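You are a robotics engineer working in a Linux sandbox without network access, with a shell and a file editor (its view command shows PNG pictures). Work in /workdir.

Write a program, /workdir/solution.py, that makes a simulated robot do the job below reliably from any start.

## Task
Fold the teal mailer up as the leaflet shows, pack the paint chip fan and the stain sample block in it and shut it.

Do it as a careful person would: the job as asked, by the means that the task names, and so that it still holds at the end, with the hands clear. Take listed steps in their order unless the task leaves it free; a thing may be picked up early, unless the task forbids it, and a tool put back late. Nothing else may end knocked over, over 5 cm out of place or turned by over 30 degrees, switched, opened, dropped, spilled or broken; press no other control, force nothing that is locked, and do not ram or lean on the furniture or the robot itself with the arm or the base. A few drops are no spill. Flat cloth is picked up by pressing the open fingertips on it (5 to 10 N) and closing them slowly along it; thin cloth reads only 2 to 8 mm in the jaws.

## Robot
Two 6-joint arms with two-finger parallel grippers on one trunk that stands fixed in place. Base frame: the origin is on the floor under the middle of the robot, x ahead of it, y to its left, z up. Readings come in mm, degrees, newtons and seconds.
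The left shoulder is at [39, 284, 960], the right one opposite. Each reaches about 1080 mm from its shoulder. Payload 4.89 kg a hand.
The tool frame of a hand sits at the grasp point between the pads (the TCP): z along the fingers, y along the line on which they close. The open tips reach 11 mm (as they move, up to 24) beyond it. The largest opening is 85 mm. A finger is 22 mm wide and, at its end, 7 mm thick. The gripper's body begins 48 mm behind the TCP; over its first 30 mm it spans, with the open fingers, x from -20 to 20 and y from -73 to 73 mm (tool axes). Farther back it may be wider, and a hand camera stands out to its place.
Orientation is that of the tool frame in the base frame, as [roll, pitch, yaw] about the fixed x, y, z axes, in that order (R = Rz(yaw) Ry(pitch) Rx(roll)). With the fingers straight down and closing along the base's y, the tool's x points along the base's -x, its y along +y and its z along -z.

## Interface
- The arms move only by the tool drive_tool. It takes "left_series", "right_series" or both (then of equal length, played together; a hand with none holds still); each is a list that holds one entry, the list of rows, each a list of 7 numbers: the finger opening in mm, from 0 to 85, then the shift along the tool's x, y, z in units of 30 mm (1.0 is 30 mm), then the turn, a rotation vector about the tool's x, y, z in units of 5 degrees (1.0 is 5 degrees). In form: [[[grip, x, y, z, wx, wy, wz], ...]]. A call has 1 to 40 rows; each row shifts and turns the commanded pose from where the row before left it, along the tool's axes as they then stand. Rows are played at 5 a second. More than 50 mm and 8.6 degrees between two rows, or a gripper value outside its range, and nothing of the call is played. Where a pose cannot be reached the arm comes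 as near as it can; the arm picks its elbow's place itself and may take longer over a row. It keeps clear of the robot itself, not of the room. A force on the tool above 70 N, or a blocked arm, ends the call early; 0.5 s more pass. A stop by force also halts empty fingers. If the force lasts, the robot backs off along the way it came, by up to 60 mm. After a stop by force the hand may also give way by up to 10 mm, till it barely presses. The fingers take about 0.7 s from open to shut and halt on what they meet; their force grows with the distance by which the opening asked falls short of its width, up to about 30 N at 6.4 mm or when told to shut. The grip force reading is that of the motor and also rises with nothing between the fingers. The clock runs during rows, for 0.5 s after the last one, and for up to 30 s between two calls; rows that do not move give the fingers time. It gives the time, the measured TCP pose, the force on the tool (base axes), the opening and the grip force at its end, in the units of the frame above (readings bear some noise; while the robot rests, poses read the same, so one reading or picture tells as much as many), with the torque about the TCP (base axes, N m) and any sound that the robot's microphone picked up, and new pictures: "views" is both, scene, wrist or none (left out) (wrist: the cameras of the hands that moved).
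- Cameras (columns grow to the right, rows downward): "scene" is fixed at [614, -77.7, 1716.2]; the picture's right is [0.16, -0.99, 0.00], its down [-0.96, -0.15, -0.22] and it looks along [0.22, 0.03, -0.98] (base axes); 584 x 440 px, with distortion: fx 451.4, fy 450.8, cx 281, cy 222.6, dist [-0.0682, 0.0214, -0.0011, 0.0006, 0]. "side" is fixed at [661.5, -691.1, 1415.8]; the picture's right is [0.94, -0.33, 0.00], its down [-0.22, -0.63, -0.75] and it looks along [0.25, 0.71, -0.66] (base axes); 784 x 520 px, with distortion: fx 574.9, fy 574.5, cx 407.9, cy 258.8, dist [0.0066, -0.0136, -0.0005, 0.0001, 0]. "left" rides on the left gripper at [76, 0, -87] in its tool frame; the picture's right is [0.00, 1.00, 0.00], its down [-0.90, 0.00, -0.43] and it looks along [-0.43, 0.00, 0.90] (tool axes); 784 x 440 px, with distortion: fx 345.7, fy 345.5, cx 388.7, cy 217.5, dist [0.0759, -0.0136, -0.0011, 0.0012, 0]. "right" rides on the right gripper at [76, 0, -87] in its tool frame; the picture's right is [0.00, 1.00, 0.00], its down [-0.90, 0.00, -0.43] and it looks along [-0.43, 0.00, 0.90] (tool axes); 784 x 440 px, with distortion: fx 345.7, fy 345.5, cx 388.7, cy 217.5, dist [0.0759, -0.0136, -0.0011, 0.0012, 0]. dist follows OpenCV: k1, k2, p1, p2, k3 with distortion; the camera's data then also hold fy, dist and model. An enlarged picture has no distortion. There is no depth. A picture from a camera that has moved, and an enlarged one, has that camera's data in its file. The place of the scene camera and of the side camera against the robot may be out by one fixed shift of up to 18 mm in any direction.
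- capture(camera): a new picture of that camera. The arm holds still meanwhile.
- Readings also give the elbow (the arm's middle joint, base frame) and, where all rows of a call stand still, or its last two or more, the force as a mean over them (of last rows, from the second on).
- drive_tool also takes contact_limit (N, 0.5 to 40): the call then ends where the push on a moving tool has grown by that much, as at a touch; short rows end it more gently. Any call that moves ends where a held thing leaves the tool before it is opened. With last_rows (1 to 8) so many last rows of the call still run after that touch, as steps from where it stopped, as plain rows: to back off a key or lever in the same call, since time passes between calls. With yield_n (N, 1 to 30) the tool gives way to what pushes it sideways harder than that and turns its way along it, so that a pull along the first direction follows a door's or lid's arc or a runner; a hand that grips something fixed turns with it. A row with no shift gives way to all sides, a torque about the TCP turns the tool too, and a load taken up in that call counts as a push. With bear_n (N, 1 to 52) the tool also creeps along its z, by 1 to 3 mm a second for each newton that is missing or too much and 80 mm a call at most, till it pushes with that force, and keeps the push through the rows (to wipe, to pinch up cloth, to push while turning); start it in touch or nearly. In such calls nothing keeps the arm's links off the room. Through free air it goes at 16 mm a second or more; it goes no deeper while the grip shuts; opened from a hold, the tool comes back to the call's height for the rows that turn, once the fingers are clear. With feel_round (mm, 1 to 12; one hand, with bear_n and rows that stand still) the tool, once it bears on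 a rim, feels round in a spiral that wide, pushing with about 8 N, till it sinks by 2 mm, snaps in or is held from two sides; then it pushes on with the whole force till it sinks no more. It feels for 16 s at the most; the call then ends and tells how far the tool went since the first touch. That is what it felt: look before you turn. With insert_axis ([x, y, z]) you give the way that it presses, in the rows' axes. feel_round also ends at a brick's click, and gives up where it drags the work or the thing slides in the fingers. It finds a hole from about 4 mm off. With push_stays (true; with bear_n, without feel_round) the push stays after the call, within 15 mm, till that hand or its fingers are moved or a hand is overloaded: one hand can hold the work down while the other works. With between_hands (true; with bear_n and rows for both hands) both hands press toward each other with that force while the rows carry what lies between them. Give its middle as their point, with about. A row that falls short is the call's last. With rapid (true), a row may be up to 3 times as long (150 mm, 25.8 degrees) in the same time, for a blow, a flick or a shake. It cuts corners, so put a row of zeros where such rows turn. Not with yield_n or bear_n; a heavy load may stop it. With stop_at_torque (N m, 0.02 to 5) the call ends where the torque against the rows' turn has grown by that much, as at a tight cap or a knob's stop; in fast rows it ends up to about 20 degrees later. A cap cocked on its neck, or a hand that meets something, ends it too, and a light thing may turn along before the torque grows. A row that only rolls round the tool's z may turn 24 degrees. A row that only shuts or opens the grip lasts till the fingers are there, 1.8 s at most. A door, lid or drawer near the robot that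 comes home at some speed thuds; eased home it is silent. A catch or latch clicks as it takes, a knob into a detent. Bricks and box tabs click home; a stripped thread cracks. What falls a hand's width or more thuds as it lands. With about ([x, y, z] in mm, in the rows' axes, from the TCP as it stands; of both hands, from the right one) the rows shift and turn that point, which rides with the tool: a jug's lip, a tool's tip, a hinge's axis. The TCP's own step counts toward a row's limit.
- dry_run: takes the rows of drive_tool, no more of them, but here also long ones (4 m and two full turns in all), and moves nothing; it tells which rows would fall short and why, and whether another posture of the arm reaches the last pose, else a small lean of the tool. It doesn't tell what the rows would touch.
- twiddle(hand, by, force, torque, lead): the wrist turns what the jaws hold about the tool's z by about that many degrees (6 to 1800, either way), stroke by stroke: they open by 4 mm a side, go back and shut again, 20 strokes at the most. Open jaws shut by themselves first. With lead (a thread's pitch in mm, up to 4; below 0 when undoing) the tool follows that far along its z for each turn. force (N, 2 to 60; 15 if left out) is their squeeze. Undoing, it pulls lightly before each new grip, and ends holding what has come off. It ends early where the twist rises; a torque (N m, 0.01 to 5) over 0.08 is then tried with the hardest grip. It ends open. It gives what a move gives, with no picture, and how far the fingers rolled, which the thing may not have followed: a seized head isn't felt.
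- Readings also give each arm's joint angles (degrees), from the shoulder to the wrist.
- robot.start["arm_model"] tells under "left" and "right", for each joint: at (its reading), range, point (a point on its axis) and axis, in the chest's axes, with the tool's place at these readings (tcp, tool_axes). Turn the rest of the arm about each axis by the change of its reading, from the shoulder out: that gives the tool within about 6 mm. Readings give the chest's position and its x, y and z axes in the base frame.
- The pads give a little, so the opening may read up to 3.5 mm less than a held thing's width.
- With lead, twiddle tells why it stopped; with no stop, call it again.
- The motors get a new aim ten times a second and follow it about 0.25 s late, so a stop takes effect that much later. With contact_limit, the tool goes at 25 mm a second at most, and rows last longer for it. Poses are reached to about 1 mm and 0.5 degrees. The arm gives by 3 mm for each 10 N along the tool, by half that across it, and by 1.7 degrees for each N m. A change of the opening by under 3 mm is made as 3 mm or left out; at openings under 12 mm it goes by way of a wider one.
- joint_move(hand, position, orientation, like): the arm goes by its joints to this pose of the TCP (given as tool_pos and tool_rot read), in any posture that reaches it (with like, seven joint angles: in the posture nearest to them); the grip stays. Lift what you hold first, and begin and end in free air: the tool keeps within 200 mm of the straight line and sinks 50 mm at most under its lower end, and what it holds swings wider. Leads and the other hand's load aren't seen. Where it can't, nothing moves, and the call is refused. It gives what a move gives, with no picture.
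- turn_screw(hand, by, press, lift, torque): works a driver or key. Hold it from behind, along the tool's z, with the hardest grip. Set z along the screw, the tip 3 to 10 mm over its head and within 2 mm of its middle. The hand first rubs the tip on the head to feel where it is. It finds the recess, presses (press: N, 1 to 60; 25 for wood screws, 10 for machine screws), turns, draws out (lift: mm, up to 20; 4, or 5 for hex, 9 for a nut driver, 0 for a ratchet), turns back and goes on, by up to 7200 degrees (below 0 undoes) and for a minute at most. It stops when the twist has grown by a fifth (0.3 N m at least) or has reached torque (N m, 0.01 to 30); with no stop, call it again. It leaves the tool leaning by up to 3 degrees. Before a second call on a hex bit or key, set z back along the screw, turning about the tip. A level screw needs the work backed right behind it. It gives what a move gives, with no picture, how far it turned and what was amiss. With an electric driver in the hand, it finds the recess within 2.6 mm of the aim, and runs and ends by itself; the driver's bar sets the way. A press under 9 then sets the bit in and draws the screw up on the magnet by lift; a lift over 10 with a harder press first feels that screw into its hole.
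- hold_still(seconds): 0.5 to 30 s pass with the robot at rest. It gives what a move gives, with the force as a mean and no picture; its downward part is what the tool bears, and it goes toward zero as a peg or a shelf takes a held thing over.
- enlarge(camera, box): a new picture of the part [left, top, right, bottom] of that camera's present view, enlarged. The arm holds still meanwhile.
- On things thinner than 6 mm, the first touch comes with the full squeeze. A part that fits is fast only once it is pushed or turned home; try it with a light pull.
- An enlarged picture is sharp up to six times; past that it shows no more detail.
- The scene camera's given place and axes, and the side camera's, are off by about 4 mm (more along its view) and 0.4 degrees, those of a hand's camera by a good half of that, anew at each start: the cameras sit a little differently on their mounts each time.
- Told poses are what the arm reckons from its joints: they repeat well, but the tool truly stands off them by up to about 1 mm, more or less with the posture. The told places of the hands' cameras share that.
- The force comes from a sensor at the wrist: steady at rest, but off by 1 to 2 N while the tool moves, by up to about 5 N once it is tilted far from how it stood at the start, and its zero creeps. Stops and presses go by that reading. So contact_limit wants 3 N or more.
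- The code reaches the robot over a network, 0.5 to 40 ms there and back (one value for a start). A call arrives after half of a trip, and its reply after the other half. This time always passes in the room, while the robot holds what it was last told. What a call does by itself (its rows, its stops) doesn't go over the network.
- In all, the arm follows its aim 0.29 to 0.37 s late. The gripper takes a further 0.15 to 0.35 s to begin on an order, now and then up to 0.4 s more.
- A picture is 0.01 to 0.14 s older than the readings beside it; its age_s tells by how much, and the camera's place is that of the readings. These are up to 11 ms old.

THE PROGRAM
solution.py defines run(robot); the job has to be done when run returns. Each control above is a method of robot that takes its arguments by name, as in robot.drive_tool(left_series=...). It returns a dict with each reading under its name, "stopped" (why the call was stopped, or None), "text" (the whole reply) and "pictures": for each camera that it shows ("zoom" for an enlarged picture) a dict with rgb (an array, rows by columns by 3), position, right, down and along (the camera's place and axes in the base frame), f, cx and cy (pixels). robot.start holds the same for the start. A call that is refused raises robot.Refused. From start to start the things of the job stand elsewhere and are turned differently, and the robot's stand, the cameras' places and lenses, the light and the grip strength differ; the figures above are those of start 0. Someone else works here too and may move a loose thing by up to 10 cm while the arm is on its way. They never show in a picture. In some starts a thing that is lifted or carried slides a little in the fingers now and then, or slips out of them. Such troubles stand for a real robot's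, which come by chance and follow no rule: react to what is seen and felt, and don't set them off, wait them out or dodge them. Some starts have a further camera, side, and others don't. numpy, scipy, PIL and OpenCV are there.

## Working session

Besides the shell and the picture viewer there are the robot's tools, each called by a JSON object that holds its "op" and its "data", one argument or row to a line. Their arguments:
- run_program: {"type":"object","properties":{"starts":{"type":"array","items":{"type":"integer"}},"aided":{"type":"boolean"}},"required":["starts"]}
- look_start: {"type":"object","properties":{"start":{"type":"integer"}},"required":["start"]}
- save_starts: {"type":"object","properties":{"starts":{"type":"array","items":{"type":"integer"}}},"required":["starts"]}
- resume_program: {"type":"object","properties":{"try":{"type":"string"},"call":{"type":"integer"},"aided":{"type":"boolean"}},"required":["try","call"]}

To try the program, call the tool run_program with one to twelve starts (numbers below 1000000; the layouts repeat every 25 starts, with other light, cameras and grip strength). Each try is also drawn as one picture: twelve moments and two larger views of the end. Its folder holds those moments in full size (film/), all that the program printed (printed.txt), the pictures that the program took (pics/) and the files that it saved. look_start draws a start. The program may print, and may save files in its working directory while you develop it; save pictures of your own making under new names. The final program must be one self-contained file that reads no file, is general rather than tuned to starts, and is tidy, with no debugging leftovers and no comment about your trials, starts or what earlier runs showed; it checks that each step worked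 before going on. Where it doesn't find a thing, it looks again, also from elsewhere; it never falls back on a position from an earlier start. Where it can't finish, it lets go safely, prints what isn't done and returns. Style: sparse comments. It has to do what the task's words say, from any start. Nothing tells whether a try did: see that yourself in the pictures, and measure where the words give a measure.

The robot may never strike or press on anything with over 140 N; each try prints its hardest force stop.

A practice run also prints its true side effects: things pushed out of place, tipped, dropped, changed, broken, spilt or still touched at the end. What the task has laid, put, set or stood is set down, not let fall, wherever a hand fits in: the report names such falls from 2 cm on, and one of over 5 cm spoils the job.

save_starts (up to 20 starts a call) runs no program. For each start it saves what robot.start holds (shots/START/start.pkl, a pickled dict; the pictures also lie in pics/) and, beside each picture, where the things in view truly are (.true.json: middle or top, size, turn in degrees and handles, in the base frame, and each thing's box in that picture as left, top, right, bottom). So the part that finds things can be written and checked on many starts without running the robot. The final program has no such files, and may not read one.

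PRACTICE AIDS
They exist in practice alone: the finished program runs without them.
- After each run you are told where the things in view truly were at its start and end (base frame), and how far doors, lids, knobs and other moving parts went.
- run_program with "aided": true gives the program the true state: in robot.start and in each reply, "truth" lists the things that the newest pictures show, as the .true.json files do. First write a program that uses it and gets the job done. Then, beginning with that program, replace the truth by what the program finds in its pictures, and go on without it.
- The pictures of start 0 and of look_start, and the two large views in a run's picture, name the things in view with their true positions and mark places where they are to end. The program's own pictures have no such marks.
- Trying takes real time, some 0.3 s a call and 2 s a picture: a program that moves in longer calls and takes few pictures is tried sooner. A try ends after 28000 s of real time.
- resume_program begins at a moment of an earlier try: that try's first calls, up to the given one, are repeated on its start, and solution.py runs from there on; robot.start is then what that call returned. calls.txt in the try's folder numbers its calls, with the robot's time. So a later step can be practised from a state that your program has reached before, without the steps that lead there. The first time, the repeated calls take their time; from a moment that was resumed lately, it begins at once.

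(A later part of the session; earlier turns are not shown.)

```bash
cd /workdir && cat dev/job.py
```

```text
# ---------------------------------------------------------------- the job

class Job:
    def __init__(self, robot):
        self.robot, self.arms, self.step = robot, Arms(robot), "find the mailer"
        self.bench = min(pose.p[2] for pose in self.arms.goal.values()) - 250
        self.edge = self.box = self.near = None
        self.angles, self.seen_angles, self.goods, self.locked = {}, {}, {}, set()
        self.mounts, self.views, self.blank_views, self.blank = {}, [], [], None

    # ------------------------------------------------------------ moving about

    def go(self, paths, **options):
        """Move along poses given in the mailer's frame."""
        return self.arms.move({s: [self.box.pose(p) for p in path] for s, path in paths.items()}, **options)

    def grip(self, s, width):
        self.arms.move({s: [self.arms.goal[s]._replace(w=width)] * 3})
        return self.arms.measured(s).w

    def pinch(self, s, least=1.5, most=5.5):
        if not least < self.grip(s, 0) < most:
            raise Trouble(f"the {HAND[s]} hand missed its hold")

    def aloft(self, s, pose):
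        way = to_arm(s, pose.p - pose.R[:, 2] * 260)
        return shifted(pose, Z * max(self.bench + 275 - pose.p[2], 0) + unit(way) * max(np.linalg.norm(way) - 850, 0))

    def fly(self, targets):
        """Up, across and down to poses in the base frame, above all that stands on the bench."""
        paths = {}
        for s, pose in targets.items():
            up, over = self.aloft(s, self.arms.goal[s]), self.aloft(s, pose)
            paths[s] = [between(up, over, share) for share in np.linspace(0, 1, 5)] + [pose] * 4
        self.arms.move(paths, step=48, turn=8.4)
        self.arms.sync(*targets)

    def arrive(self, s, pose):
        self.fly({s: self.box.pose(pose)})

    def park(self, *hands):
        self.fly({s: viewpoint(s, self.box.origin) for s in hands})

    def touch_down(self, s, depth, force=4):
        """Sink until the fingers touch; gives the hand's height there."""
        if not self.arms.move({s: [shifted(self.arms.goal[s], -Z * depth)]}, step=2, contact_limit=force):
            raise Trouble("found nothing under the fingers")
        return self.arms.goal[s].p[2]

    def hold_down(self, s, pose, force=38):
        self.arrive(s, shifted(pose, Z * 9))
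        self.touch_down(s, 17)
        held = self.arms.goal[s]
        self.arms.settle(s, 8, bear_n=force, push_stays=True,
                         insert_axis=[float(x) for x in held.R.T @ unit(0.15 * unit(to_arm(s, held.p)) - Z)])

    def let_up(self, s):
        held = shifted(self.arms.goal[s], Z * 26)
        self.arms.move({s: [held, drawn_back(held, 110)]}, step=20)

    def let_go(self):
        """Set down what is carried, open what is pinched and draw both hands back the way they point."""
        for s in HAND:
            if self.arms.goal[s].p[2] < self.bench + 240:
                self.arms.sync(s)
                width = self.arms.measured(s).w
                if self.arms.goal[s].w == 0 and width > FAN.width - 4:
                    self.arms.move({s: [shifted(self.arms.goal[s], -Z * 90)]}, step=4, contact_limit=4)
                if width > 1.5:
                    self.grip(s, min(width + 22, 85))
                self.arms.move({s: [drawn_back(self.arms.goal[s], 90)]}, step=15)
        if self.box:
            self.park(*HAND)

    def attempt(self, step, action, done, tries=4):
        """Repeat an action, with a new look each time, until its result is seen."""
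        self.step, failure = step, "it did not stay as it should"
        for _ in range(tries):
            try:
                action()
            except (Trouble, self.robot.Refused) as error:
                failure = error
                self.log(f"trouble {error}")
                self.let_go()
            self.look()
            if done():
                return
        raise Trouble(failure)

    def folded(self, least, *panels):
        return all(self.angles.get(panel, 0) > least for panel in panels)

    # ------------------------------------------------------------ looking

    def view(self, camera):
        return View(camera, self.robot.capture(camera=camera)["pictures"][camera], self.mounts.get(camera, np.zeros(6)))

    def view_from(self, poses):
        self.fly(poses)
        self.views = [self.view(HAND[s]) for s in poses]
        return self.views

    def find_mailer(self):
        place = find_blank(self.view("scene"))
        for x, y in ((500, 450), (500, 200), (650, 200)):
            if place is None:
                views = self.view_from({s: overview(x, -s * y, self.bench) for s in HAND}) + [self.view("scene")]
                place = next(filter(None, map(find_blank, views)), None)
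        if place is None:
            raise Trouble("it is nowhere to be seen")
        return place

    def calibrate(self, height, doubt):
        """The flat blank, seen from several sides, tells how the hands' cameras sit on their mounts."""
        start = Place([*self.blank.origin[:2], height], self.blank.yaw)
        self.blank, _, self.mounts = fit(self.blank_views, start, {}, bend=0, lift=doubt, calibrate=True)
        self.bench = self.blank.origin[2]
        for view in self.blank_views:
            view.mount = self.mounts[view.camera]

    def survey(self):
        for _ in range(3):
            place = self.find_mailer()
            self.bench = place.origin[2]
            sides = self.view_from({s: viewpoint(s, place.origin) for s in HAND})
            place = next(filter(None, map(find_blank, sides)), place)
            self.blank = fit(sides, place, {}, bend=0, lift=30)[0]
            self.bench = self.blank.origin[2]
            self.edge = find_edge(sides, self.bench)
            if self.edge is None:
                continue
            self.blank_views = sides + self.view_from({s: overview(self.edge, -s * 260, self.bench) for s in HAND})
            self.calibrate(self.bench, 30)
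            if max(view.misfit(self.blank, {}) for view in self.blank_views) < 0.03:
                self.box, self.edge = self.blank, find_edge(sides, self.bench) or self.edge
                return
        raise Trouble("it could not be measured")

    def measure_mailer(self, views):
        """Its place and folds, starting from how it should be and from how it last was."""
        starts = [(self.box, self.angles), (self.box, self.seen_angles)]
        for widely in (False, True):
            if widely and not self.folded(20, "back"):
                starts = [(place, {}) for place in map(find_blank, views) if place] + starts
            for place, angles in starts:
                place = Place([*place.origin[:2], self.bench], place.yaw)
                place, angles, _ = fit(views, *(search(views, place, angles) if widely else (place, angles)))
                misfit = max(view.misfit(place, angles) for view in views)
                self.log(f"misfit {misfit:.3f}") if misfit > 0.01 else None
                if misfit < 0.03:
                    return place, angles
        return None

    def look(self):
        for aside in (0, -60, 60):
            target = self.box.origin + X * aside
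            found = self.measure_mailer(self.view_from({s: viewpoint(s, target) for s in HAND}))
            if found:
                self.box, self.seen_angles = found
                self.angles = dict(self.seen_angles)
                if np.linalg.norm(self.box.origin - target) < 110:
                    return
        raise Trouble("the mailer could not be made out")

    def locate(self, good):
        """Find a thing on the bench, from further places if need be."""
        for x, y, enough in ((0, 260, 0.38), (-20, 480, 0.34), (110, 300, 0.3), (110, 480, 0.28), (0, 260, 0.25)):
            views = self.view_from({s: overview(self.edge + x, -s * y, self.bench) for s in HAND})
            score, place = find_good(views, good, (self.edge + 5, self.edge + 450), (-680, 680), self.bench)
            self.log(f"locate {good.name} {score:.2f}", good, place)
            if score > enough:
                self.goods[good] = place
                return place
        raise Trouble(f"the {good.name} is nowhere to be seen")

    def look_closely(self, s, good):
        """Measure a thing anew from the hand above it; tells whether it is to be seen."""
        place = self.goods[good]
        score, found = find_good([self.view(HAND[s])], good, *(place.origin[:2, None] + [-110, 110]), self.bench)
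        self.log(f"closely {good.name} {score:.2f}", good, found)
        if score < (0.22 if np.linalg.norm(found.origin - place.origin) < 15 else 0.4):
            return False
        self.goods[good] = Place(found.origin, found.yaw + 180 * round((place.yaw - found.yaw) / 180))
        return True

    def in_tray(self, good, floor):
        score, place = find_good(self.views, good, *(self.box.origin[:2, None] + [-32, 32]), self.bench + floor)
        self.log(f"in tray {good.name} {score:.2f} {self.box.local(place.origin)}", good, place)
        return score > 0.3 or self.locate(good).near(self.box, 45, 181)

    # ------------------------------------------------------------ making room

    def sideways(self):
        return Place([self.edge + 50, 0, self.bench], 180 * round(self.box.yaw / 180))

    def lid_away(self):
        return Place([self.edge + 16, 0, self.bench], -90)

    def way_sideways(self):
        pulled = Place([min(self.box.origin[0], self.edge + 130), *self.box.origin[1:]], self.box.yaw)
        return self.box.way_to(pulled, 4) + pulled.way_to(self.sideways())

    def room(self, good, place):
        """How far a thing in this place stays from all that the blank will sweep over."""
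        blank = np.vstack([points for points, _ in RIMS.values()])
        tray = blank[blank[:, 1] < 114]
        swept = np.vstack([p.point(blank) for p in self.way_sideways()]
                          + [p.point(tray) for p in self.sideways().way_to(self.lid_away())])
        beyond = np.abs(place.local(swept)[:, :2]) - [good.length / 2, good.width / 2]
        return np.linalg.norm(np.maximum(beyond, 0), axis=1).min()

    def make_room(self, good):
        s, grasp = self.pick(good, 4)
        place = self.goods[good]
        spots = [Place([self.edge + x, -s * y, self.bench], 180) for x in range(130, 291, 40)
                 for y in range(330, int(max(430, abs(place.origin[1]))) + 1, 20)]
        spot = max(spots, key=lambda p: min(self.room(good, p), 45) - np.linalg.norm(p.origin - place.origin) / 100)
        route = [shifted(p.pose(grasp), Z * 14) for p in place.way_to(spot, 4)]
        self.arms.move({s: route + route[-1:] * 2}, step=20, turn=6, laden=True)
        self.arms.move({s: [shifted(spot.pose(grasp), -Z * 3)]}, step=3, contact_limit=4)
        self.grip(s, good.width + 16)
        self.goods[good] = spot

    def hover(self, good):
        """Bring a hand low over a thing, following it if it is moved meanwhile; gives that hand."""
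        for _ in range(6):
            place = self.goods[good] = Place(self.goods[good].origin, (self.goods[good].yaw - 90) % 180 + 90)
            s = place.hand
            self.fly({s: drawn_back(place.pose(on_good(s, good, place, 4)), 125, 85), -s: viewpoint(-s, self.box.origin)})
            if not self.look_closely(s, good):
                self.locate(good)
            elif place.near(self.goods[good], 20, 12):
                place = self.goods[good]
                self.arms.move({s: [drawn_back(place.pose(on_good(s, good, place, 4)), 30, 85)] * 3}, step=25)
                if self.look_closely(s, good) and place.near(self.goods[good], 8, 6):
                    return s
        raise Trouble(f"the {good.name} could not be made out from close by")

    def pick(self, good, height):
        """Take a thing by its long sides; gives the hand, and the grasp in the thing's own frame."""
        s = self.hover(good)
        place = self.goods[good]
        grasp = on_good(s, good, place, height)
        ready = place.pose(grasp)._replace(w=good.width + 22)
        self.arms.move({s: [drawn_back(ready, 28)] * 2})
        if self.arms.move({s: [ready]}, step=5, contact_limit=6):
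            raise Trouble(f"the fingers landed on something beside the {good.name}")
        self.pinch(s, good.width - 4, good.width + 3)
        return s, grasp._replace(w=0)

    def lay_sideways(self):
        """Cage the blank between two fingertips and slide it until one side overhangs the bench's edge."""
        places = self.way_sideways()
        first, last = places[0], places[-1]
        m = self.near = -1 if last.R[0, 0] > 0 else 1
        way = 1 if first.turn_to(last) >= 0 else -1
        camera = -Y * np.sign(places[10].R[0, 1] or 1)

        def finger(s, place, gap, height):
            corner = np.array([-m * way * s, m * s])
            R = aim(reaching(s, place.point([*(corner * [146, 62]), 0])) @ place.R, camera)
            return shifted(place.pose(in_corner(corner, R, gap)), Z * height)

        self.fly({s: finger(s, first, 10, 9) for s in HAND})
        if max(self.view(camera).misfit(first, {}) for camera in HAND.values()) > 0.05:
            raise Trouble("the blank is not where it was seen")
        floor = {s: self.touch_down(s, 18) - finger(s, first, 10, 0).p[2]
                 for s in HAND if self.arms.goal[s].p[0] > self.edge + 18}
        self.calibrate(first.origin[2] + np.mean(list(floor.values())), 0.3)
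        level = {s: floor.get(s, min(floor.values())) - 2 for s in HAND}
        self.log(f"floor {np.array(list(floor.values())) + first.origin[2] - 721.8}")
        self.arms.move({s: [finger(s, first, 10, level[s]), finger(s, first, 1.2, level[s])] for s in HAND}, step=4)
        self.arms.move({s: [finger(s, place, 1.2, level[s]) for place in places] for s in HAND}, step=8, turn=3)
        self.arms.move({s: [finger(s, last, 8, level[s]), finger(s, last, 8, 12), finger(s, last, 8, 120)] for s in HAND})
        self.box = last

    # ------------------------------------------------------------ the tray

    def fold_back(self):
        m = self.near
        self.hold_down(-m, on_base(0, -12, 0, -40))
        self.arrive(m, shifted(on_wing(m, 0, 0, 50, 60), [m * 80, 40, 70]))
        self.go({m: [shifted(on_wing(m, 0, 0, 40, 60), [m * 55, 30, 6]), on_wing(m, *BACK_FOLD[0], 60)]}, step=20)
        self.pinch(m)
        self.go({m: [on_wing(m, *angles, 0) for angles in BACK_FOLD]}, step=10, turn=6)
        self.log("back")
        self.go({m: [on_wing(m, *angles, 0) for angles in BACK_EASE]}, step=10, turn=6)
        self.grip(m, 36)
        self.go({m: [drawn_back(on_wing(m, *BACK_EASE[-1], 36), 75)]}, step=20)
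        self.let_up(-m)
        self.angles.update(back=62, lid=-20)

    def fold_front(self):
        m = self.near
        self.hold_down(m, on_base(0, 18, 0, 4))
        self.arrive(-m, drawn_back(under_front(m, -8, 3), 45))
        self.go({-m: [under_front(m, fold) for fold in span(-8, 134, 6)]}, step=10, turn=6)
        self.log("front")
        self.go({-m: [under_front(m, fold) for fold in span(125, 60, 12)] + [drawn_back(under_front(m, 55), 50)]}, step=14)
        self.park(-m)
        self.let_up(m)
        self.angles.update(front=64)

    def turn_lid_away(self):
        s, m = -self.near, self.near
        grasp = on_front(m * 30, 78, X * m, 50)
        self.arrive(s, drawn_back(grasp, 45))
        self.go({s: [grasp]}, step=15)
        self.pinch(s)
        upright = on_front(m * 30, 88, X * m, 0)
        self.arms.move({s: [place.pose(upright) for place in self.box.way_to(self.lid_away())]}, step=15, turn=6, laden=True)
        self.box = self.lid_away()
        self.grip(s, 36)

    def fold_ear(self, wall, s, fold, most):
        start = at_ear(wall, s, fold, -12, 14)
        self.arrive(s, drawn_back(start, 65))
        self.go({s: [start]}, step=25)
        self.go({s: [at_ear(wall, s, np.interp(bend, [-12, 20], [fold, 90]), bend) for bend in span(-12, most, 10)]}, step=9)
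        self.log(f"{wall} ear")
        self.go({s: [at_ear(wall, s, 90, bend) for bend in span(most - 15, 55, 20)]
                 + [drawn_back(at_ear(wall, s, 90, 55), 70)]}, step=14)
        self.angles[wall + "_ear", s] = most / 2

    def crease_side(self, s):
        """Turn both ears in and raise the outer wall once, so that it no longer lies flat."""
        self.hold_down(-s, on_base(-s * 10, 8, -s * 3, -4))
        walls_held = self.folded(70, ("outer", -s))
        for wall in ("front", "back"):
            if not self.folded(45, (wall + "_ear", s)):
                self.fold_ear(wall, s, *((85, 172) if walls_held else (75, 140)))
        self.arrive(s, drawn_back(under_side(s, -6, 3), 50))
        self.go({s: [under_side(s, fold) for fold in span(-6, 92, 6)]}, step=9, turn=5)
        self.log("outer")
        self.go({s: [under_side(s, fold) for fold in span(80, 32, 12)] + [drawn_back(under_side(s, 28), 60)]}, step=15)
        self.park(s)
        self.let_up(-s)
        self.angles["outer", s] = 41

    def take_side(self, s):
        self.arrive(s, across_side(s, 72, 108, 80))
        self.go({s: [across_side(s, 72, 108, 27)]}, step=15)
        self.pinch(s, 7, 12)

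    def roll_side(self, s):
        """Roll the side wall over the ears while the other hand keeps the tray and its back wall in place."""
        first, holder = round_corner(s, *ROLL[0]), {}
        if self.folded(70, ("outer", -s)):
            self.take_side(-s)
        else:
            entry = on_back_end(-s, self.angles["back"], 45)
            self.arrive(-s, drawn_back(entry, 90))
            self.go({-s: [entry]}, step=15)
            self.pinch(-s)
            holder = {-s: [on_back_end(-s, 90, 0)]}
        approach = [shifted(first, [s * x, -38, z]) for x, z in ((135, -38), (95, -34), (42, -12), (2, -6))]
        self.arrive(s, approach[0])
        self.go({s: approach[1:]}, step=10)
        self.log("approached") if self.verbose else None
        self.go({s: [first], **holder}, step=5, turn=4)
        self.log("first") if self.verbose else None
        for stage in ROLL[1:]:
            self.go({s: [round_corner(s, *stage)]}, step=6, turn=5)
            self.log(f"stage w{self.arms.measured(s).w:.0f}/{self.arms.goal[s].w:.0f} {self.arms.measured(-s).w:.1f} {self.arms.read(-s, 'grasp_force'):.0f}N") if self.verbose else None
        self.log("rolled")
        self.angles.update({**side_angles(s, 270), ("front_ear", s): 90, ("back_ear", s): 90, "front": 86, "back": 88})
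        self.lock_side(s)
        self.grip(-s, 32)
        self.arms.move({-s: [drawn_back(self.arms.goal[-s], 80)]}, step=20)

    def lock_side(self, s):
        """Squeeze the double wall at its front corner and press on its top until the tab clicks into the base."""
        self.arms.sounds = ""
        for aside in (2, 2, 2, 5, 5, -1, -1, 3, 3, 3):
            self.go({s: [squeezing(s, aside)] * 4}, step=4)
            jammed = self.arms.measured(s).w > 22 + aside
            self.log(f"squeezed {self.arms.measured(s).w} {self.arms.read(s, 'grasp_force'):.0f}N")
            self.go({s: [squeezing(s, aside, rock) for rock in ((2.5, 2.5, -1) if jammed else (-1.5,))]}, turn=2)
            self.go({s: [squeezing(s, aside, width=40)] * 3}, step=6)
            if "click" in self.arms.sounds:
                break
        clear, above = shifted(squeezing(s, 1, width=40), [s * 3, -4, 0]), tips_at([s * 89, 2, 73], aim(Z))
        self.go({s: [clear, shifted(clear, Z * 70), shifted(above, Z * 17)] + [above] * 3}, step=20)
        for _ in range(2):
            self.go({s: [shifted(above, -Z * 20)]}, step=2, contact_limit=18)
            self.log("pressed")
            self.go({s: [above]}, step=5)
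        if "click" in self.arms.sounds:
            self.locked.add(s)
        self.park(s)

    def relock_side(self, s):
        self.take_side(-s)
        wide = squeezing(s, 1, width=52)
        self.arrive(s, shifted(wide, [s * 4, -5, 60]))
        self.go({s: [shifted(wide, [s * 4, -5, 0])]}, step=15)
        self.lock_side(s)
        self.grip(-s, 32)

    # ------------------------------------------------------------ packing and shutting

    def packing_place(self):
        return Place([np.clip(700, self.edge + 48, self.edge + 100), 0, self.bench], -90)

    def slide_tray(self):
        self.take_side(-1)
        grasp = across_side(-1, 85.3, 94.8, 27)._replace(w=0)
        self.arms.move({-1: [self.packing_place().pose(grasp)]}, step=12, turn=4, laden=True)
        self.box = self.packing_place()
        self.grip(-1, 32)

    def pack(self, good, floor):
        """Carry a thing in over the side wall, clear of the lid, and set it on what lies at that height."""
        s, grasp = self.pick(good, 2.5)
        start = self.goods[good]
        yaw = self.box.yaw + 180 * round((start.yaw - self.box.yaw) / 180)

        def held(x, z):
            return Place(self.box.point([s * x, 0, z]), yaw).pose(grasp)

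        route = [shifted(start.pose(grasp), Z * 25), held(240, 25), held(175, 78)] + [held(0, 78)] * 3
        self.arms.move({s: route}, step=20, turn=6, laden=True)
        self.arms.sync(s)
        lowest = max(floor - 3, 17)
        self.arms.move({s: [held(0, lowest + 16)] * 3}, step=12, laden=True)
        self.arms.move({s: [held(0, lowest)]}, step=2, contact_limit=4)
        self.log("placed")
        self.grip(s, good.width + 5)
        self.arms.move({s: [held(0, 78)._replace(w=good.width + 5)]}, step=12)

    def take_tuck(self, s):
        """Pinch the tuck flap from above and stand the lid upright."""
        upright = on_tuck(s, -s * 20, 0, 0, 70)
        slope = np.radians(self.angles["back"] + self.angles["lid"] - 90)
        grasp = tips_at([-s * 20, 51.4 - 135 * np.sin(slope), 64 + 129 * np.cos(slope)], aim(lean(0, -12), X * s), 76)
        self.arrive(s, shifted(grasp, Z * 45))
        self.go({s: [grasp, upright]}, step=15)
        self.pinch(s)
        self.angles["lid"] = -4

    def fold_wing(self, s):
        self.take_tuck(-s)
        start = at_wing(s, -12, 14)
        self.arrive(s, drawn_back(start, 65))
        self.go({s: [start]}, step=25)
        self.go({s: [at_wing(s, bend) for bend in span(-12, 172, 10)]}, step=9)
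        self.log("wing")
        self.go({s: [at_wing(s, bend) for bend in span(157, 60, 20)] + [drawn_back(at_wing(s, 60), 70)]}, step=14)
        self.park(s)
        self.grip(-s, 50)
        self.angles["wing", s] = 88

    def fold_tuck(self):
        self.hold_down(-1, on_wall_top(-1), 22)
        self.take_tuck(1)
        self.go({1: [on_tuck(1, -20, -50 * share, 115 * share, 0) for share in span(0, 1, 0.08)]}, step=10, turn=6)
        self.log("tuck")
        self.go({1: [on_tuck(1, -20, lid, 65 - lid, 0) for lid in span(-50, 5, 8)]}, step=10, turn=6)
        self.grip(1, 36)
        self.go({1: [drawn_back(on_tuck(1, -20, 5, 60, 36), 70)]}, step=20)
        self.park(1)
        self.let_up(-1)
        self.angles["tuck"] = 58

    def lower_lid(self):
        """Tip the lid forward, so that the wings go in between the side walls."""
        self.hold_down(-1, on_wall_top(-1), 22)
        start = behind_lid(1, self.angles["lid"] - 8, 10)
        self.arrive(1, drawn_back(start, 90))
        self.go({1: [start]}, step=25)
        self.go({1: [behind_lid(1, lid) for lid in span(self.angles["lid"], 67, 6)]}, step=9)
        self.log("lid")
        self.go({1: [behind_lid(1, lid) for lid in span(60, 20, 10)] + [drawn_back(behind_lid(1, 20), 60)]}, step=15)
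        self.park(1)
        self.let_up(-1)
        self.angles["lid"] = 32

    def shut_lid(self):
        """Bend the tuck flap under between the jaws, lead it in behind the front wall and press the lid home."""
        self.hold_down(-1, on_wall_top(-1), 22)
        lid = min(self.angles["lid"], 46)
        self.arrive(1, drawn_back(over_ridge(1, lid, 57), 45))
        self.go({1: [over_ridge(1, *angles) for angles in ((lid, 57), (46, 64), (46, 80), (47, 100), (48, 116))]}, step=6, turn=4)
        self.log("ridge")
        self.go({1: [over_ridge(1, 58, 116), over_ridge(1, 67, 110)]}, step=5, turn=4)
        self.log("entered")
        self.go({1: [on_lid(1, 67, 70, -20)] + [on_lid(1, lid, 70, -10) for lid in span(70, 82, 4)]
                 + [on_lid(1, 82, 70, 8)] * 3}, step=5, turn=5)
        self.touch_down(1, 20, 8)
        self.log("pressed")
        self.park(1)
        self.let_up(-1)
        self.angles.update(lid=90, tuck=90)

    def do(self):
        self.survey()
        for good in (FAN, BLOCK):
            if self.room(good, self.locate(good)) < 22:
                self.attempt(f"move the {good.name} aside", lambda: self.make_room(good),
                             lambda: self.room(good, self.locate(good)) > 12)
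        self.attempt("slide the blank to the edge", self.lay_sideways, lambda: self.box.near(self.sideways(), 8, 3))
        self.attempt("fold the back wall", self.fold_back, lambda: self.folded(45, "back"))
        self.attempt("fold the front wall", self.fold_front, lambda: self.folded(45, "front"))
        self.attempt("turn the mailer", self.turn_lid_away, lambda: self.box.near(self.lid_away(), 9, 4))
        for s, side in HAND.items():
            self.attempt(f"turn the {side} ears in", lambda: self.crease_side(s),
                         lambda: self.folded(45, ("front_ear", s), ("back_ear", s)) and self.folded(25, ("outer", s)))
            self.attempt(f"roll the {side} wall", lambda: self.roll_side(s),
                         lambda: self.folded(75, ("outer", s), ("inner", s)))
        for s, side in HAND.items():
            if s not in self.locked:
                self.attempt(f"lock the {side} wall", lambda: self.relock_side(s), lambda: s in self.locked)
        self.attempt("slide the tray onto the bench", self.slide_tray, lambda: self.box.near(self.packing_place(), 15, 6))
        for good, floor in ((FAN, CARD), (BLOCK, CARD + GOOD_HEIGHT)):
            self.attempt(f"pack the {good.name}", lambda: self.pack(good, floor), lambda: self.in_tray(good, floor))
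        for s, side in HAND.items():
            self.attempt(f"fold the {side} wing", lambda: self.fold_wing(s), lambda: self.folded(78, ("wing", s)))
        self.attempt("fold the tuck flap", self.fold_tuck, lambda: self.folded(42, "tuck"))
        self.attempt("lower the lid", self.lower_lid, lambda: self.folded(20, "lid"))
        self.attempt("shut the lid", self.shut_lid, lambda: self.folded(84, "lid"))


def run(robot):
    job = Job(robot)
    try:
        job.do()
        print("Done: the mailer is folded, packed and shut.")
    except (Trouble, robot.Refused) as error:
        print(f"Not done: could not {job.step} ({error}); the steps after that are left undone.")
        with suppress(Trouble, robot.Refused):
            job.let_go()
```

```bash
cd /workdir && cat dev/core.py dev/poses.py
```

```text
import re
from collections import namedtuple
from contextlib import suppress

import cv2
import numpy as np
from scipy.ndimage import binary_fill_holes, distance_transform_edt, map_coordinates
from scipy.spatial.transform import Rotation

X, Y, Z = np.eye(3)
HAND = {1: "right", -1: "left"}
CAMERA = np.array([76, 0, -87])
CARD = 2.8
Pose = namedtuple("Pose", "p R w")
Good = namedtuple("Good", "name length width")
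FAN, BLOCK = Good("paint chip fan", 125, 42), Good("stain sample block", 110, 50)
GOOD_HEIGHT = 18


class Trouble(Exception):
    pass


class Slipped(Trouble):
    pass


def unit(v):
    v = np.asarray(v, float)
    return v / np.linalg.norm(v)


def rot(axis, degrees):
    return Rotation.from_rotvec(unit(axis) * np.radians(degrees)).as_matrix()


def span(a, b, step):
    return np.linspace(a, b, int(np.ceil(abs(b - a) / step)) + 1)


# ---------------------------------------------------------------- the mailer
# Mailer frame: x to its right, y towards the lid, z up from the bench; mm.

def make_panels():
    """name: (parent, point on the crease, axis of the fold, outline on the flat blank)"""
    def both(half):
        return half + [(-x, y) for x, y in half[::-1]]

    panels = {
        "base": (None, None, None, both([(93.4, -51.4), (93.4, 51.4)])),
        "front": ("base", (0, -51.4), -X, both([(90, -114.2), (90, -51.4)])),
        "back": ("base", (0, 51.4), X, both([(90, 51.4), (90, 114.2)])),
        "lid": ("back", (0, 114.2), X, both([(82, 114.2), (82, 213.7)])),
        "tuck": ("lid", (0, 213.7), X,
                 both([(77, 213.7), (77, 248), (75.3, 256.4), (70.6, 263.6), (63.4, 268.3), (55, 270)])),
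    }
    ear = [(90, 54.5), (133.5, 54.5), (137, 58), (137, 96), (112, 110.5), (90, 112)]
    sides = {
        "front_ear": ("front", 90, [(x, -y) for x, y in ear]),
        "back_ear": ("back", 90, ear),
        "wing": ("lid", 82, [(82, 117), (92, 118.5), (105, 125), (120, 138.5), (135.5, 159), (135.5, 188), (82, 207)]),
        "outer": ("base", 93.4, [(93.4, -52.7), (156.3, -52.7), (156.3, 52.7), (93.4, 52.7)]),
        "top": ("outer", 156.3, [(156.3, -48.7), (163, -48.7), (163, 48.7), (156.3, 48.7)]),
        "inner": ("top", 163, [(163, -48.5), (223.6, -45.7), (223.6, 45.7), (163, 48.5)]),
    }
    for s in (1, -1):
        for name, (parent, x, outline) in sides.items():
            parent = (parent, s) if parent in sides else parent
            panels[name, s] = (parent, (s * x, 0), -s * Y, [(s * x, y) for x, y in outline])
    return {k: (*v[:3], np.array(v[3], float)) for k, v in panels.items()}


PANELS = make_panels()


def rim(outline, spacing):
    """Points along an outline and the directions of its edges there."""
    points, directions = [], []
    for a, b in zip(outline, np.roll(outline, -1, 0)):
        count = int(np.linalg.norm(b - a) / spacing) + 1
        points += [[*(a + (b - a) * (k + 0.5) / count), 0] for k in range(count)]
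        directions += [[*unit(b - a), 0]] * count
    return np.array(points), np.array(directions)


RIMS = {name: rim(panel[3], 7) for name, panel in PANELS.items()}


def panel_frames(angles):
    """Rotation and shift that carry each panel from the flat blank to its folded place."""
    frames = {}
    for name, (parent, point, axis, _) in PANELS.items():
        if parent is None:
            frames[name] = np.eye(3), np.zeros(3)
            continue
        R, t = frames[parent]
        turn = cv2.Rodrigues(axis * np.radians(angles.get(name, 0.0)))[0]
        hinge = np.array([*point, CARD / 2])
        frames[name] = R @ turn, t + R @ (hinge - turn @ hinge)
    return frames


def inside(outline, points):
    edge = np.roll(outline, -1, 0) - outline
    d = points[:, None, :2] - outline
    side = edge[:, 0] * d[..., 1] - edge[:, 1] * d[..., 0]
    return (side >= 0).all(1) | (side <= 0).all(1)


# ---------------------------------------------------------------- hand poses

def reach(width):
    """How far the fingertips stand beyond the TCP at this opening."""
    return 24.1 + 0.97 * (np.sqrt(57.15 ** 2 - (width / 2 - 5.6) ** 2) - 56.88)


def aim(wrist, camera=-Y):
    """Tool axes with the wrist in the one direction from the tips and the camera towards the other."""
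    z = -unit(wrist)
    x = unit(camera - z * (z @ camera))
    return np.stack([x, np.cross(z, x), z], 1)


def lean(right=0.0, back=0.0):
    return unit([np.tan(np.radians(right)), np.tan(np.radians(back)), 1])


HOME = aim(Z, -X)


def bearing(R):
    """The tool's lean from upright, as a rotation vector, and its twist from HOME."""
    axis = np.cross(-Z, R[:, 2])
    swing = axis / np.sinc(np.arccos(np.clip(-R[2, 2], -1, 1)) / np.pi)
    camera = Rotation.from_rotvec(-swing).apply(R[:, 0])
    return np.array([*swing, np.arctan2(-camera[1], -camera[0])])


def between(a, b, share):
    """A pose on the way from a to b that never winds the wrist past its limit."""
    *swing, twist = (1 - share) * bearing(a.R) + share * bearing(b.R)
    R = Rotation.from_rotvec(swing).as_matrix() @ rot(Z, np.degrees(twist)) @ HOME
    return Pose(a.p + share * (b.p - a.p), R, a.w + share * (b.w - a.w))


def to_arm(s, point):
    """The level way from a point to the axis about which this arm swings."""
    return np.array([60 - point[0], -420 * s - point[1], 0])


def reaching(s, point):
    """The direction of the wrist: upright, or leaning home where that is out of reach."""
    way = to_arm(s, point)
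    return Z + unit(way) * np.tan(np.radians(np.clip((np.linalg.norm(way) - 890) / 4, 0, 28)))


def tips_at(point, R, width=0.0):
    return Pose(np.asarray(point, float) - R[:, 2] * reach(width), R, width)


def finger_points(width):
    """Points on the edges of both fingers, in tool axes from the middle between the tips."""
    pad = [(x, y, -z) for x in (-11, 11) for y in (0, 6.5) for z in range(0, 38, 2)]
    back = [(x, 12.5, -z) for x in (-7, 7) for z in range(7, 42, 2)]
    end = [(x, y, 0) for x in range(-11, 12, 2) for y in (0, 3, 6.5)]
    one = np.array(pad + back + end) + [0, width / 2, 0]
    return np.vstack([one, one * [1, -1, 1]])


def standing(x, y, z, R, width=0.0):
    """Fingers whose lowest point is at height z."""
    return tips_at([x, y, z - (finger_points(width) @ R[2]).min()], R, width)


def against(panel, at, angles, R, gap=0.0):
    """Shut fingers touching the outer face of a panel near the place `at` of the flat blank."""
    F, t = panel_frames(angles)[panel]
    points = finger_points(0) @ R.T @ F + [*at, 0]
    depth = points[inside(PANELS[panel][3], points), 2].max()
    return tips_at(F @ [*at, -depth - gap] + t, R)


def astride(panel, at, angles, wrist, camera, width):
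    """Jaws on both faces of a panel; the directions are those of the flat blank."""
    F, t = panel_frames(angles)[panel]
    return Pose(F @ ([*at, CARD / 2] + unit(wrist) * reach(CARD)) + t, F @ aim(wrist, camera), width)


def shifted(pose, by, width=None):
    return Pose(pose.p + np.asarray(by, float), pose.R, pose.w if width is None else width)


def drawn_back(pose, by, width=None):
    return shifted(pose, -pose.R[:, 2] * by, width)


class Place:
    """A level frame on the bench."""

    def __init__(self, origin, yaw):
        self.origin, self.yaw, self.R = np.array(origin, float), float(yaw), rot(Z, yaw)

    def point(self, p):
        return self.origin + np.asarray(p, float) @ self.R.T

    def local(self, p):
        return (np.asarray(p, float) - self.origin) @ self.R

    def pose(self, pose):
        return Pose(self.point(pose.p), self.R @ pose.R, pose.w)

    @property
    def hand(self):
        return 1 if self.origin[1] < 0 else -1

    def turn_to(self, other):
        return (other.yaw - self.yaw + 180) % 360 - 180

    def way_to(self, other, steps=12):
        return [Place(self.origin + f * (other.origin - self.origin), self.yaw + f * self.turn_to(other))
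                for f in np.linspace(0, 1, steps + 1)]

    def near(self, other, shift, turn):
        return np.linalg.norm((other.origin - self.origin)[:2]) < shift and abs(self.turn_to(other)) < turn


# ---------------------------------------------------------------- the arms

class Arms:
    def __init__(self, robot):
        self.robot, self.reply, self.sounds = robot, robot.start, ""
        self.goal = {s: self.measured(s) for s in HAND}

    def read(self, s, name):
        return np.array(self.reply[f"{HAND[s]}_{name}"], float)

    def measured(self, s):
        R = Rotation.from_euler("xyz", self.read(s, "tool_rot"), degrees=True).as_matrix()
        return Pose(self.read(s, "tool_pos"), R, float(np.clip(self.read(s, "width"), 0, 85)))

    def force(self, s):
        return self.read(s, "mean force" if f"{HAND[s]}_mean force" in self.reply else "ft_force")

    def rows(self, paths, step, turn):
        rows, poses = {s: [] for s in paths}, {s: [self.goal[s]] for s in paths}
        for i in range(max(map(len, paths.values()))):
            legs = {}
            for s, path in paths.items():
                a, b = poses[s][-1], path[min(i, len(path) - 1)]
                legs[s] = a, b, Rotation.from_matrix(a.R.T @ b.R).as_rotvec(degrees=True)
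            n = max(int(max(np.linalg.norm(b.p - a.p) / step, np.linalg.norm(v) / turn) - 1e-6) + 1
                    for a, b, v in legs.values())
            for s, (a, b, v) in legs.items():
                shift, dR = (b.p - a.p) / n, Rotation.from_rotvec(v / n, degrees=True).as_matrix()
                for k in range(1, n + 1):
                    last = poses[s][-1]
                    width = b.w if abs(b.w - a.w) < 1e-6 or k == n else a.w + (b.w - a.w) * k / n
                    rows[s].append([float(x) for x in (width, *(last.R.T @ shift / 30), *(v / n / 5))])
                    poses[s].append(Pose(last.p + shift, last.R @ dR, width))
        return rows, poses

    def move(self, paths, step=40.0, turn=8.0, laden=False, **options):
        """Drive one or both hands through their poses; tells whether a touch ended the move."""
        while len(next(iter(paths.values()))):
            rows, poses = self.rows(paths, step, turn)
            self.reply = self.robot.drive_tool(**{f"{HAND[s]}_series": [rows[s][:40]] for s in paths}, **options)
            self.sounds += "".join(line for line in self.reply["text"].splitlines() if line.startswith("heard"))
            stopped = self.reply["stopped"]
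            for s in paths:
                self.goal[s] = poses[s][:41][-1]
                if stopped or "bear_n" in options:
                    self.sync(s)
            if stopped and "as much as was asked" in stopped:
                return True
            if stopped and (laden or "left the tool" not in stopped):
                raise (Slipped if "left the tool" in stopped else Trouble)(stopped)
            row = re.search(r"row (\d+)", stopped or "")
            paths = {s: poses[s][min(int(row[1]), len(rows[s])) if row else 41:] for s in paths}
        return False

    def sync(self, *hands):
        """In free air the commanded pose is the measured one."""
        for s in hands:
            self.goal[s] = self.measured(s)._replace(w=self.goal[s].w)

    def settle(self, s, rows=2, **options):
        return self.move({s: [self.goal[s]] * rows}, **options)


# ---------------------------------------------------------------- grips and pushes, in the mailer frame

def in_corner(corner, R, gap):
    """Shut fingers on the bench in the nook between an ear and a side wall."""
    points = finger_points(0) @ R.T
    floor = points[:, 2].min()
    low = points[points[:, 2] < floor + 2.3, :2] * corner
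    x, y = (np.array([137, 52.7]) + gap - low.min(0)) * corner
    return tips_at([x, y, -floor], R)


def on_base(x, y, right, back, camera=-Y):
    return standing(x, y, CARD, aim(lean(right, back), camera))


def on_wing(s, back, lid, wing, width):
    angles = {"back": back, "lid": lid, ("wing", s): wing}
    return astride(("wing", s), (s * 89, 131), angles, rot(Z, 30 * s) @ X * s, -Y, width)


def under_front(s, fold, gap=0.0):
    """A shut finger on the outside of the front wall, near its overhanging end."""
    tilt = np.radians(np.interp(fold, [0, 45, 130], [63, 64, 50]))
    R = aim(Z * np.cos(tilt) + rot(Z, s * 38) @ -Y * np.sin(tilt), Z)
    return against("front", (s * 74, -103), {"front": fold}, R, gap)


def on_front(x, fold, camera, width):
    return astride("front", (x, -84), {"front": fold}, -Y, camera, width)


def on_back_end(s, fold, width):
    return astride("back", (s * 76, 77), {"back": fold}, rot(Z, 30 * s) @ X * s, Y, width)


def at_ear(wall, s, fold, bend, gap=0.0):
    out = 1 if wall == "back" else -1
    if wall == "back":
        R = aim(lean(s * np.interp(bend, [120, 170], [52, 56]), np.interp(bend, [-10, 30, 120, 170], [15, 0, -8, -24])))
    else:
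        R = aim(lean(s * 42, np.interp(bend, [-30, 0, 90, 170], [-24, -14, -4, 14])))
    return against((wall + "_ear", s), (s * 123, out * 70), {wall: fold, (wall + "_ear", s): bend}, R, gap)


def side_angles(s, total):
    return {("outer", s): min(total, 90), ("top", s): np.clip(total - 90, 0, 90), ("inner", s): max(total - 180, 0)}


def under_side(s, fold, gap=0.0):
    """A shut finger on the outside of the outer wall, from below the overhang until it stands."""
    tilt = np.radians(np.interp(fold, [0, 45, 90], [61, 61, 50]))
    swing = np.interp(fold, [20, 80], [1, 0])
    R = aim(Z * np.cos(tilt) + rot(Z, -s * 70 * swing) @ X * s * np.sin(tilt), -Y - Z * swing)
    return against(("outer", s), (s * 141, -37), side_angles(s, fold), R, gap)


def across_side(s, inner, outer, z):
    """Upright jaws across a side wall, their pads at the two distances from the mailer's middle."""
    return tips_at([s * (inner + outer) / 2, -8, z], aim(Z), outer - inner)


def round_corner(s, inner, outer):
    """Open jaws with one fingertip on the side wall's inner panel and the other outside the front corner."""
    inner, outer = np.multiply([inner, outer], [s, 1, 1])
    across = unit(outer - inner)
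    return tips_at((inner + outer) / 2, aim(Z - across * across[2], s * np.cross(across, Z)), np.linalg.norm(outer - inner))


def squeezing(s, aside, rock=0.0, width=0.0):
    """Jaws across the front corner, set towards the side wall, the inner pad higher than the outer one by `rock`."""
    outer = np.array([89, -57.2, 24.5]) + rot(Z, 40) @ X * aside
    return round_corner(s, outer + rot(Z, 40) @ Y * max(width, 19) + Z * rock, outer)._replace(w=width)


BACK_FOLD = [(a, np.interp(a, [60, 146], [0, -52]), np.interp(a, [0, 50], [30, 0])) for a in span(0, 146, 7)]
BACK_EASE = [(a, np.interp(a, [80, 146], [-25, -52]), 0) for a in span(140, 80, 8)]
ROLL = [((112, 4, 102), (89, -55, 52)), ((86, 4, 100), (84, -52, 52)), ((64, 2, 88), (84, -52.5, 52)),
        ((51, 0, 75), (85.5, -53, 51)), ((43, 2, 62), (86.5, -54, 48)), ((43, 2, 46), (86.5, -54, 42)),
        ((51, -10, 34), (87, -55, 32)), ((59, -22, 25), (87.5, -56, 25))]


def lid_angles(lid, tuck=0.0, **more):
    return {"back": 90, "lid": lid, "tuck": tuck, **more}


def on_tuck(s, x, lid, tuck, width):
    return astride("tuck", (x, 243), lid_angles(lid, tuck), Y, X * s, width)


def at_wing(s, bend, gap=0.0):
    side = rot(Z, -s * np.interp(bend, [0, 90, 170], [0, 25, 55])) @ X * s
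    R = aim(Z * np.cos(np.radians(55)) + side * np.sin(np.radians(55)), Z)
    return against(("wing", s), (s * 119, 170), {**lid_angles(0), ("wing", s): bend}, R, gap)


def on_wall_top(s):
    return tips_at([s * 98.5, -22, 65], aim(lean(s * 17, -6), X * s))


def behind_lid(s, lid, gap=0.0):
    R = aim(lean(s * 40, np.interp(lid, [-10, 60], [12, 0])), -Y)
    return against("lid", (s * 25, 192), lid_angles(lid), R, gap)


def over_ridge(s, lid, tuck, width=36):
    """Open jaws with one tip on the lid and one on the tuck flap."""
    behind, bend = np.interp(tuck, [57, 116], [13, 32]), np.radians(tuck)
    ahead = np.sqrt(width ** 2 - (behind * np.sin(bend)) ** 2) - behind * np.cos(bend)
    frames = panel_frames(lid_angles(lid, tuck))
    a = frames["lid"][0] @ [s * 25, 213.7 - behind, 0] + frames["lid"][1]
    b = frames["tuck"][0] @ [s * 25, 213.7 + ahead, 0] + frames["tuck"][1]
    return tips_at((a + b) / 2, aim(np.cross(X, a - b), X * s), width + 2)


def on_lid(s, lid, width, back):
    """The rear finger of open jaws on the lid, near its front crease."""
    F, t = panel_frames(lid_angles(lid))["lid"]
    middle = F @ [s * 25, 186, 0] + t - rot(X, -back) @ Y * width / 2
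    return tips_at(middle, aim(lean(0, back), X * s), width)


def on_good(s, good, place, height):
    """Jaws across a thing that lies in this place, in its own frame."""
    wrist = reaching(s, place.origin) @ place.R
    wrist[1] = np.clip(wrist[1], -0.14, 0.14)
    return standing(0, 0, height, aim(wrist, X), good.width)


def viewpoint(s, target):
    """A hand whose camera sees the target from that hand's side, above the fingers."""
    eye = np.array([min(target[0] - 30, 730), target[1] * 0.7 - s * 320, target[2] + 385])
    R = aim(eye - target - Z * 35, Z) @ rot(Y, 15)
    return Pose(eye - R @ CAMERA, R, 85.0)


def overview(x, y, bench):
    """A hand whose camera sees the stretch of bench that begins at x, round y."""
    R = aim(lean(-12), -X)
    return Pose([x - 30, y, bench + 470] - R @ CAMERA, R, 85.0)
```

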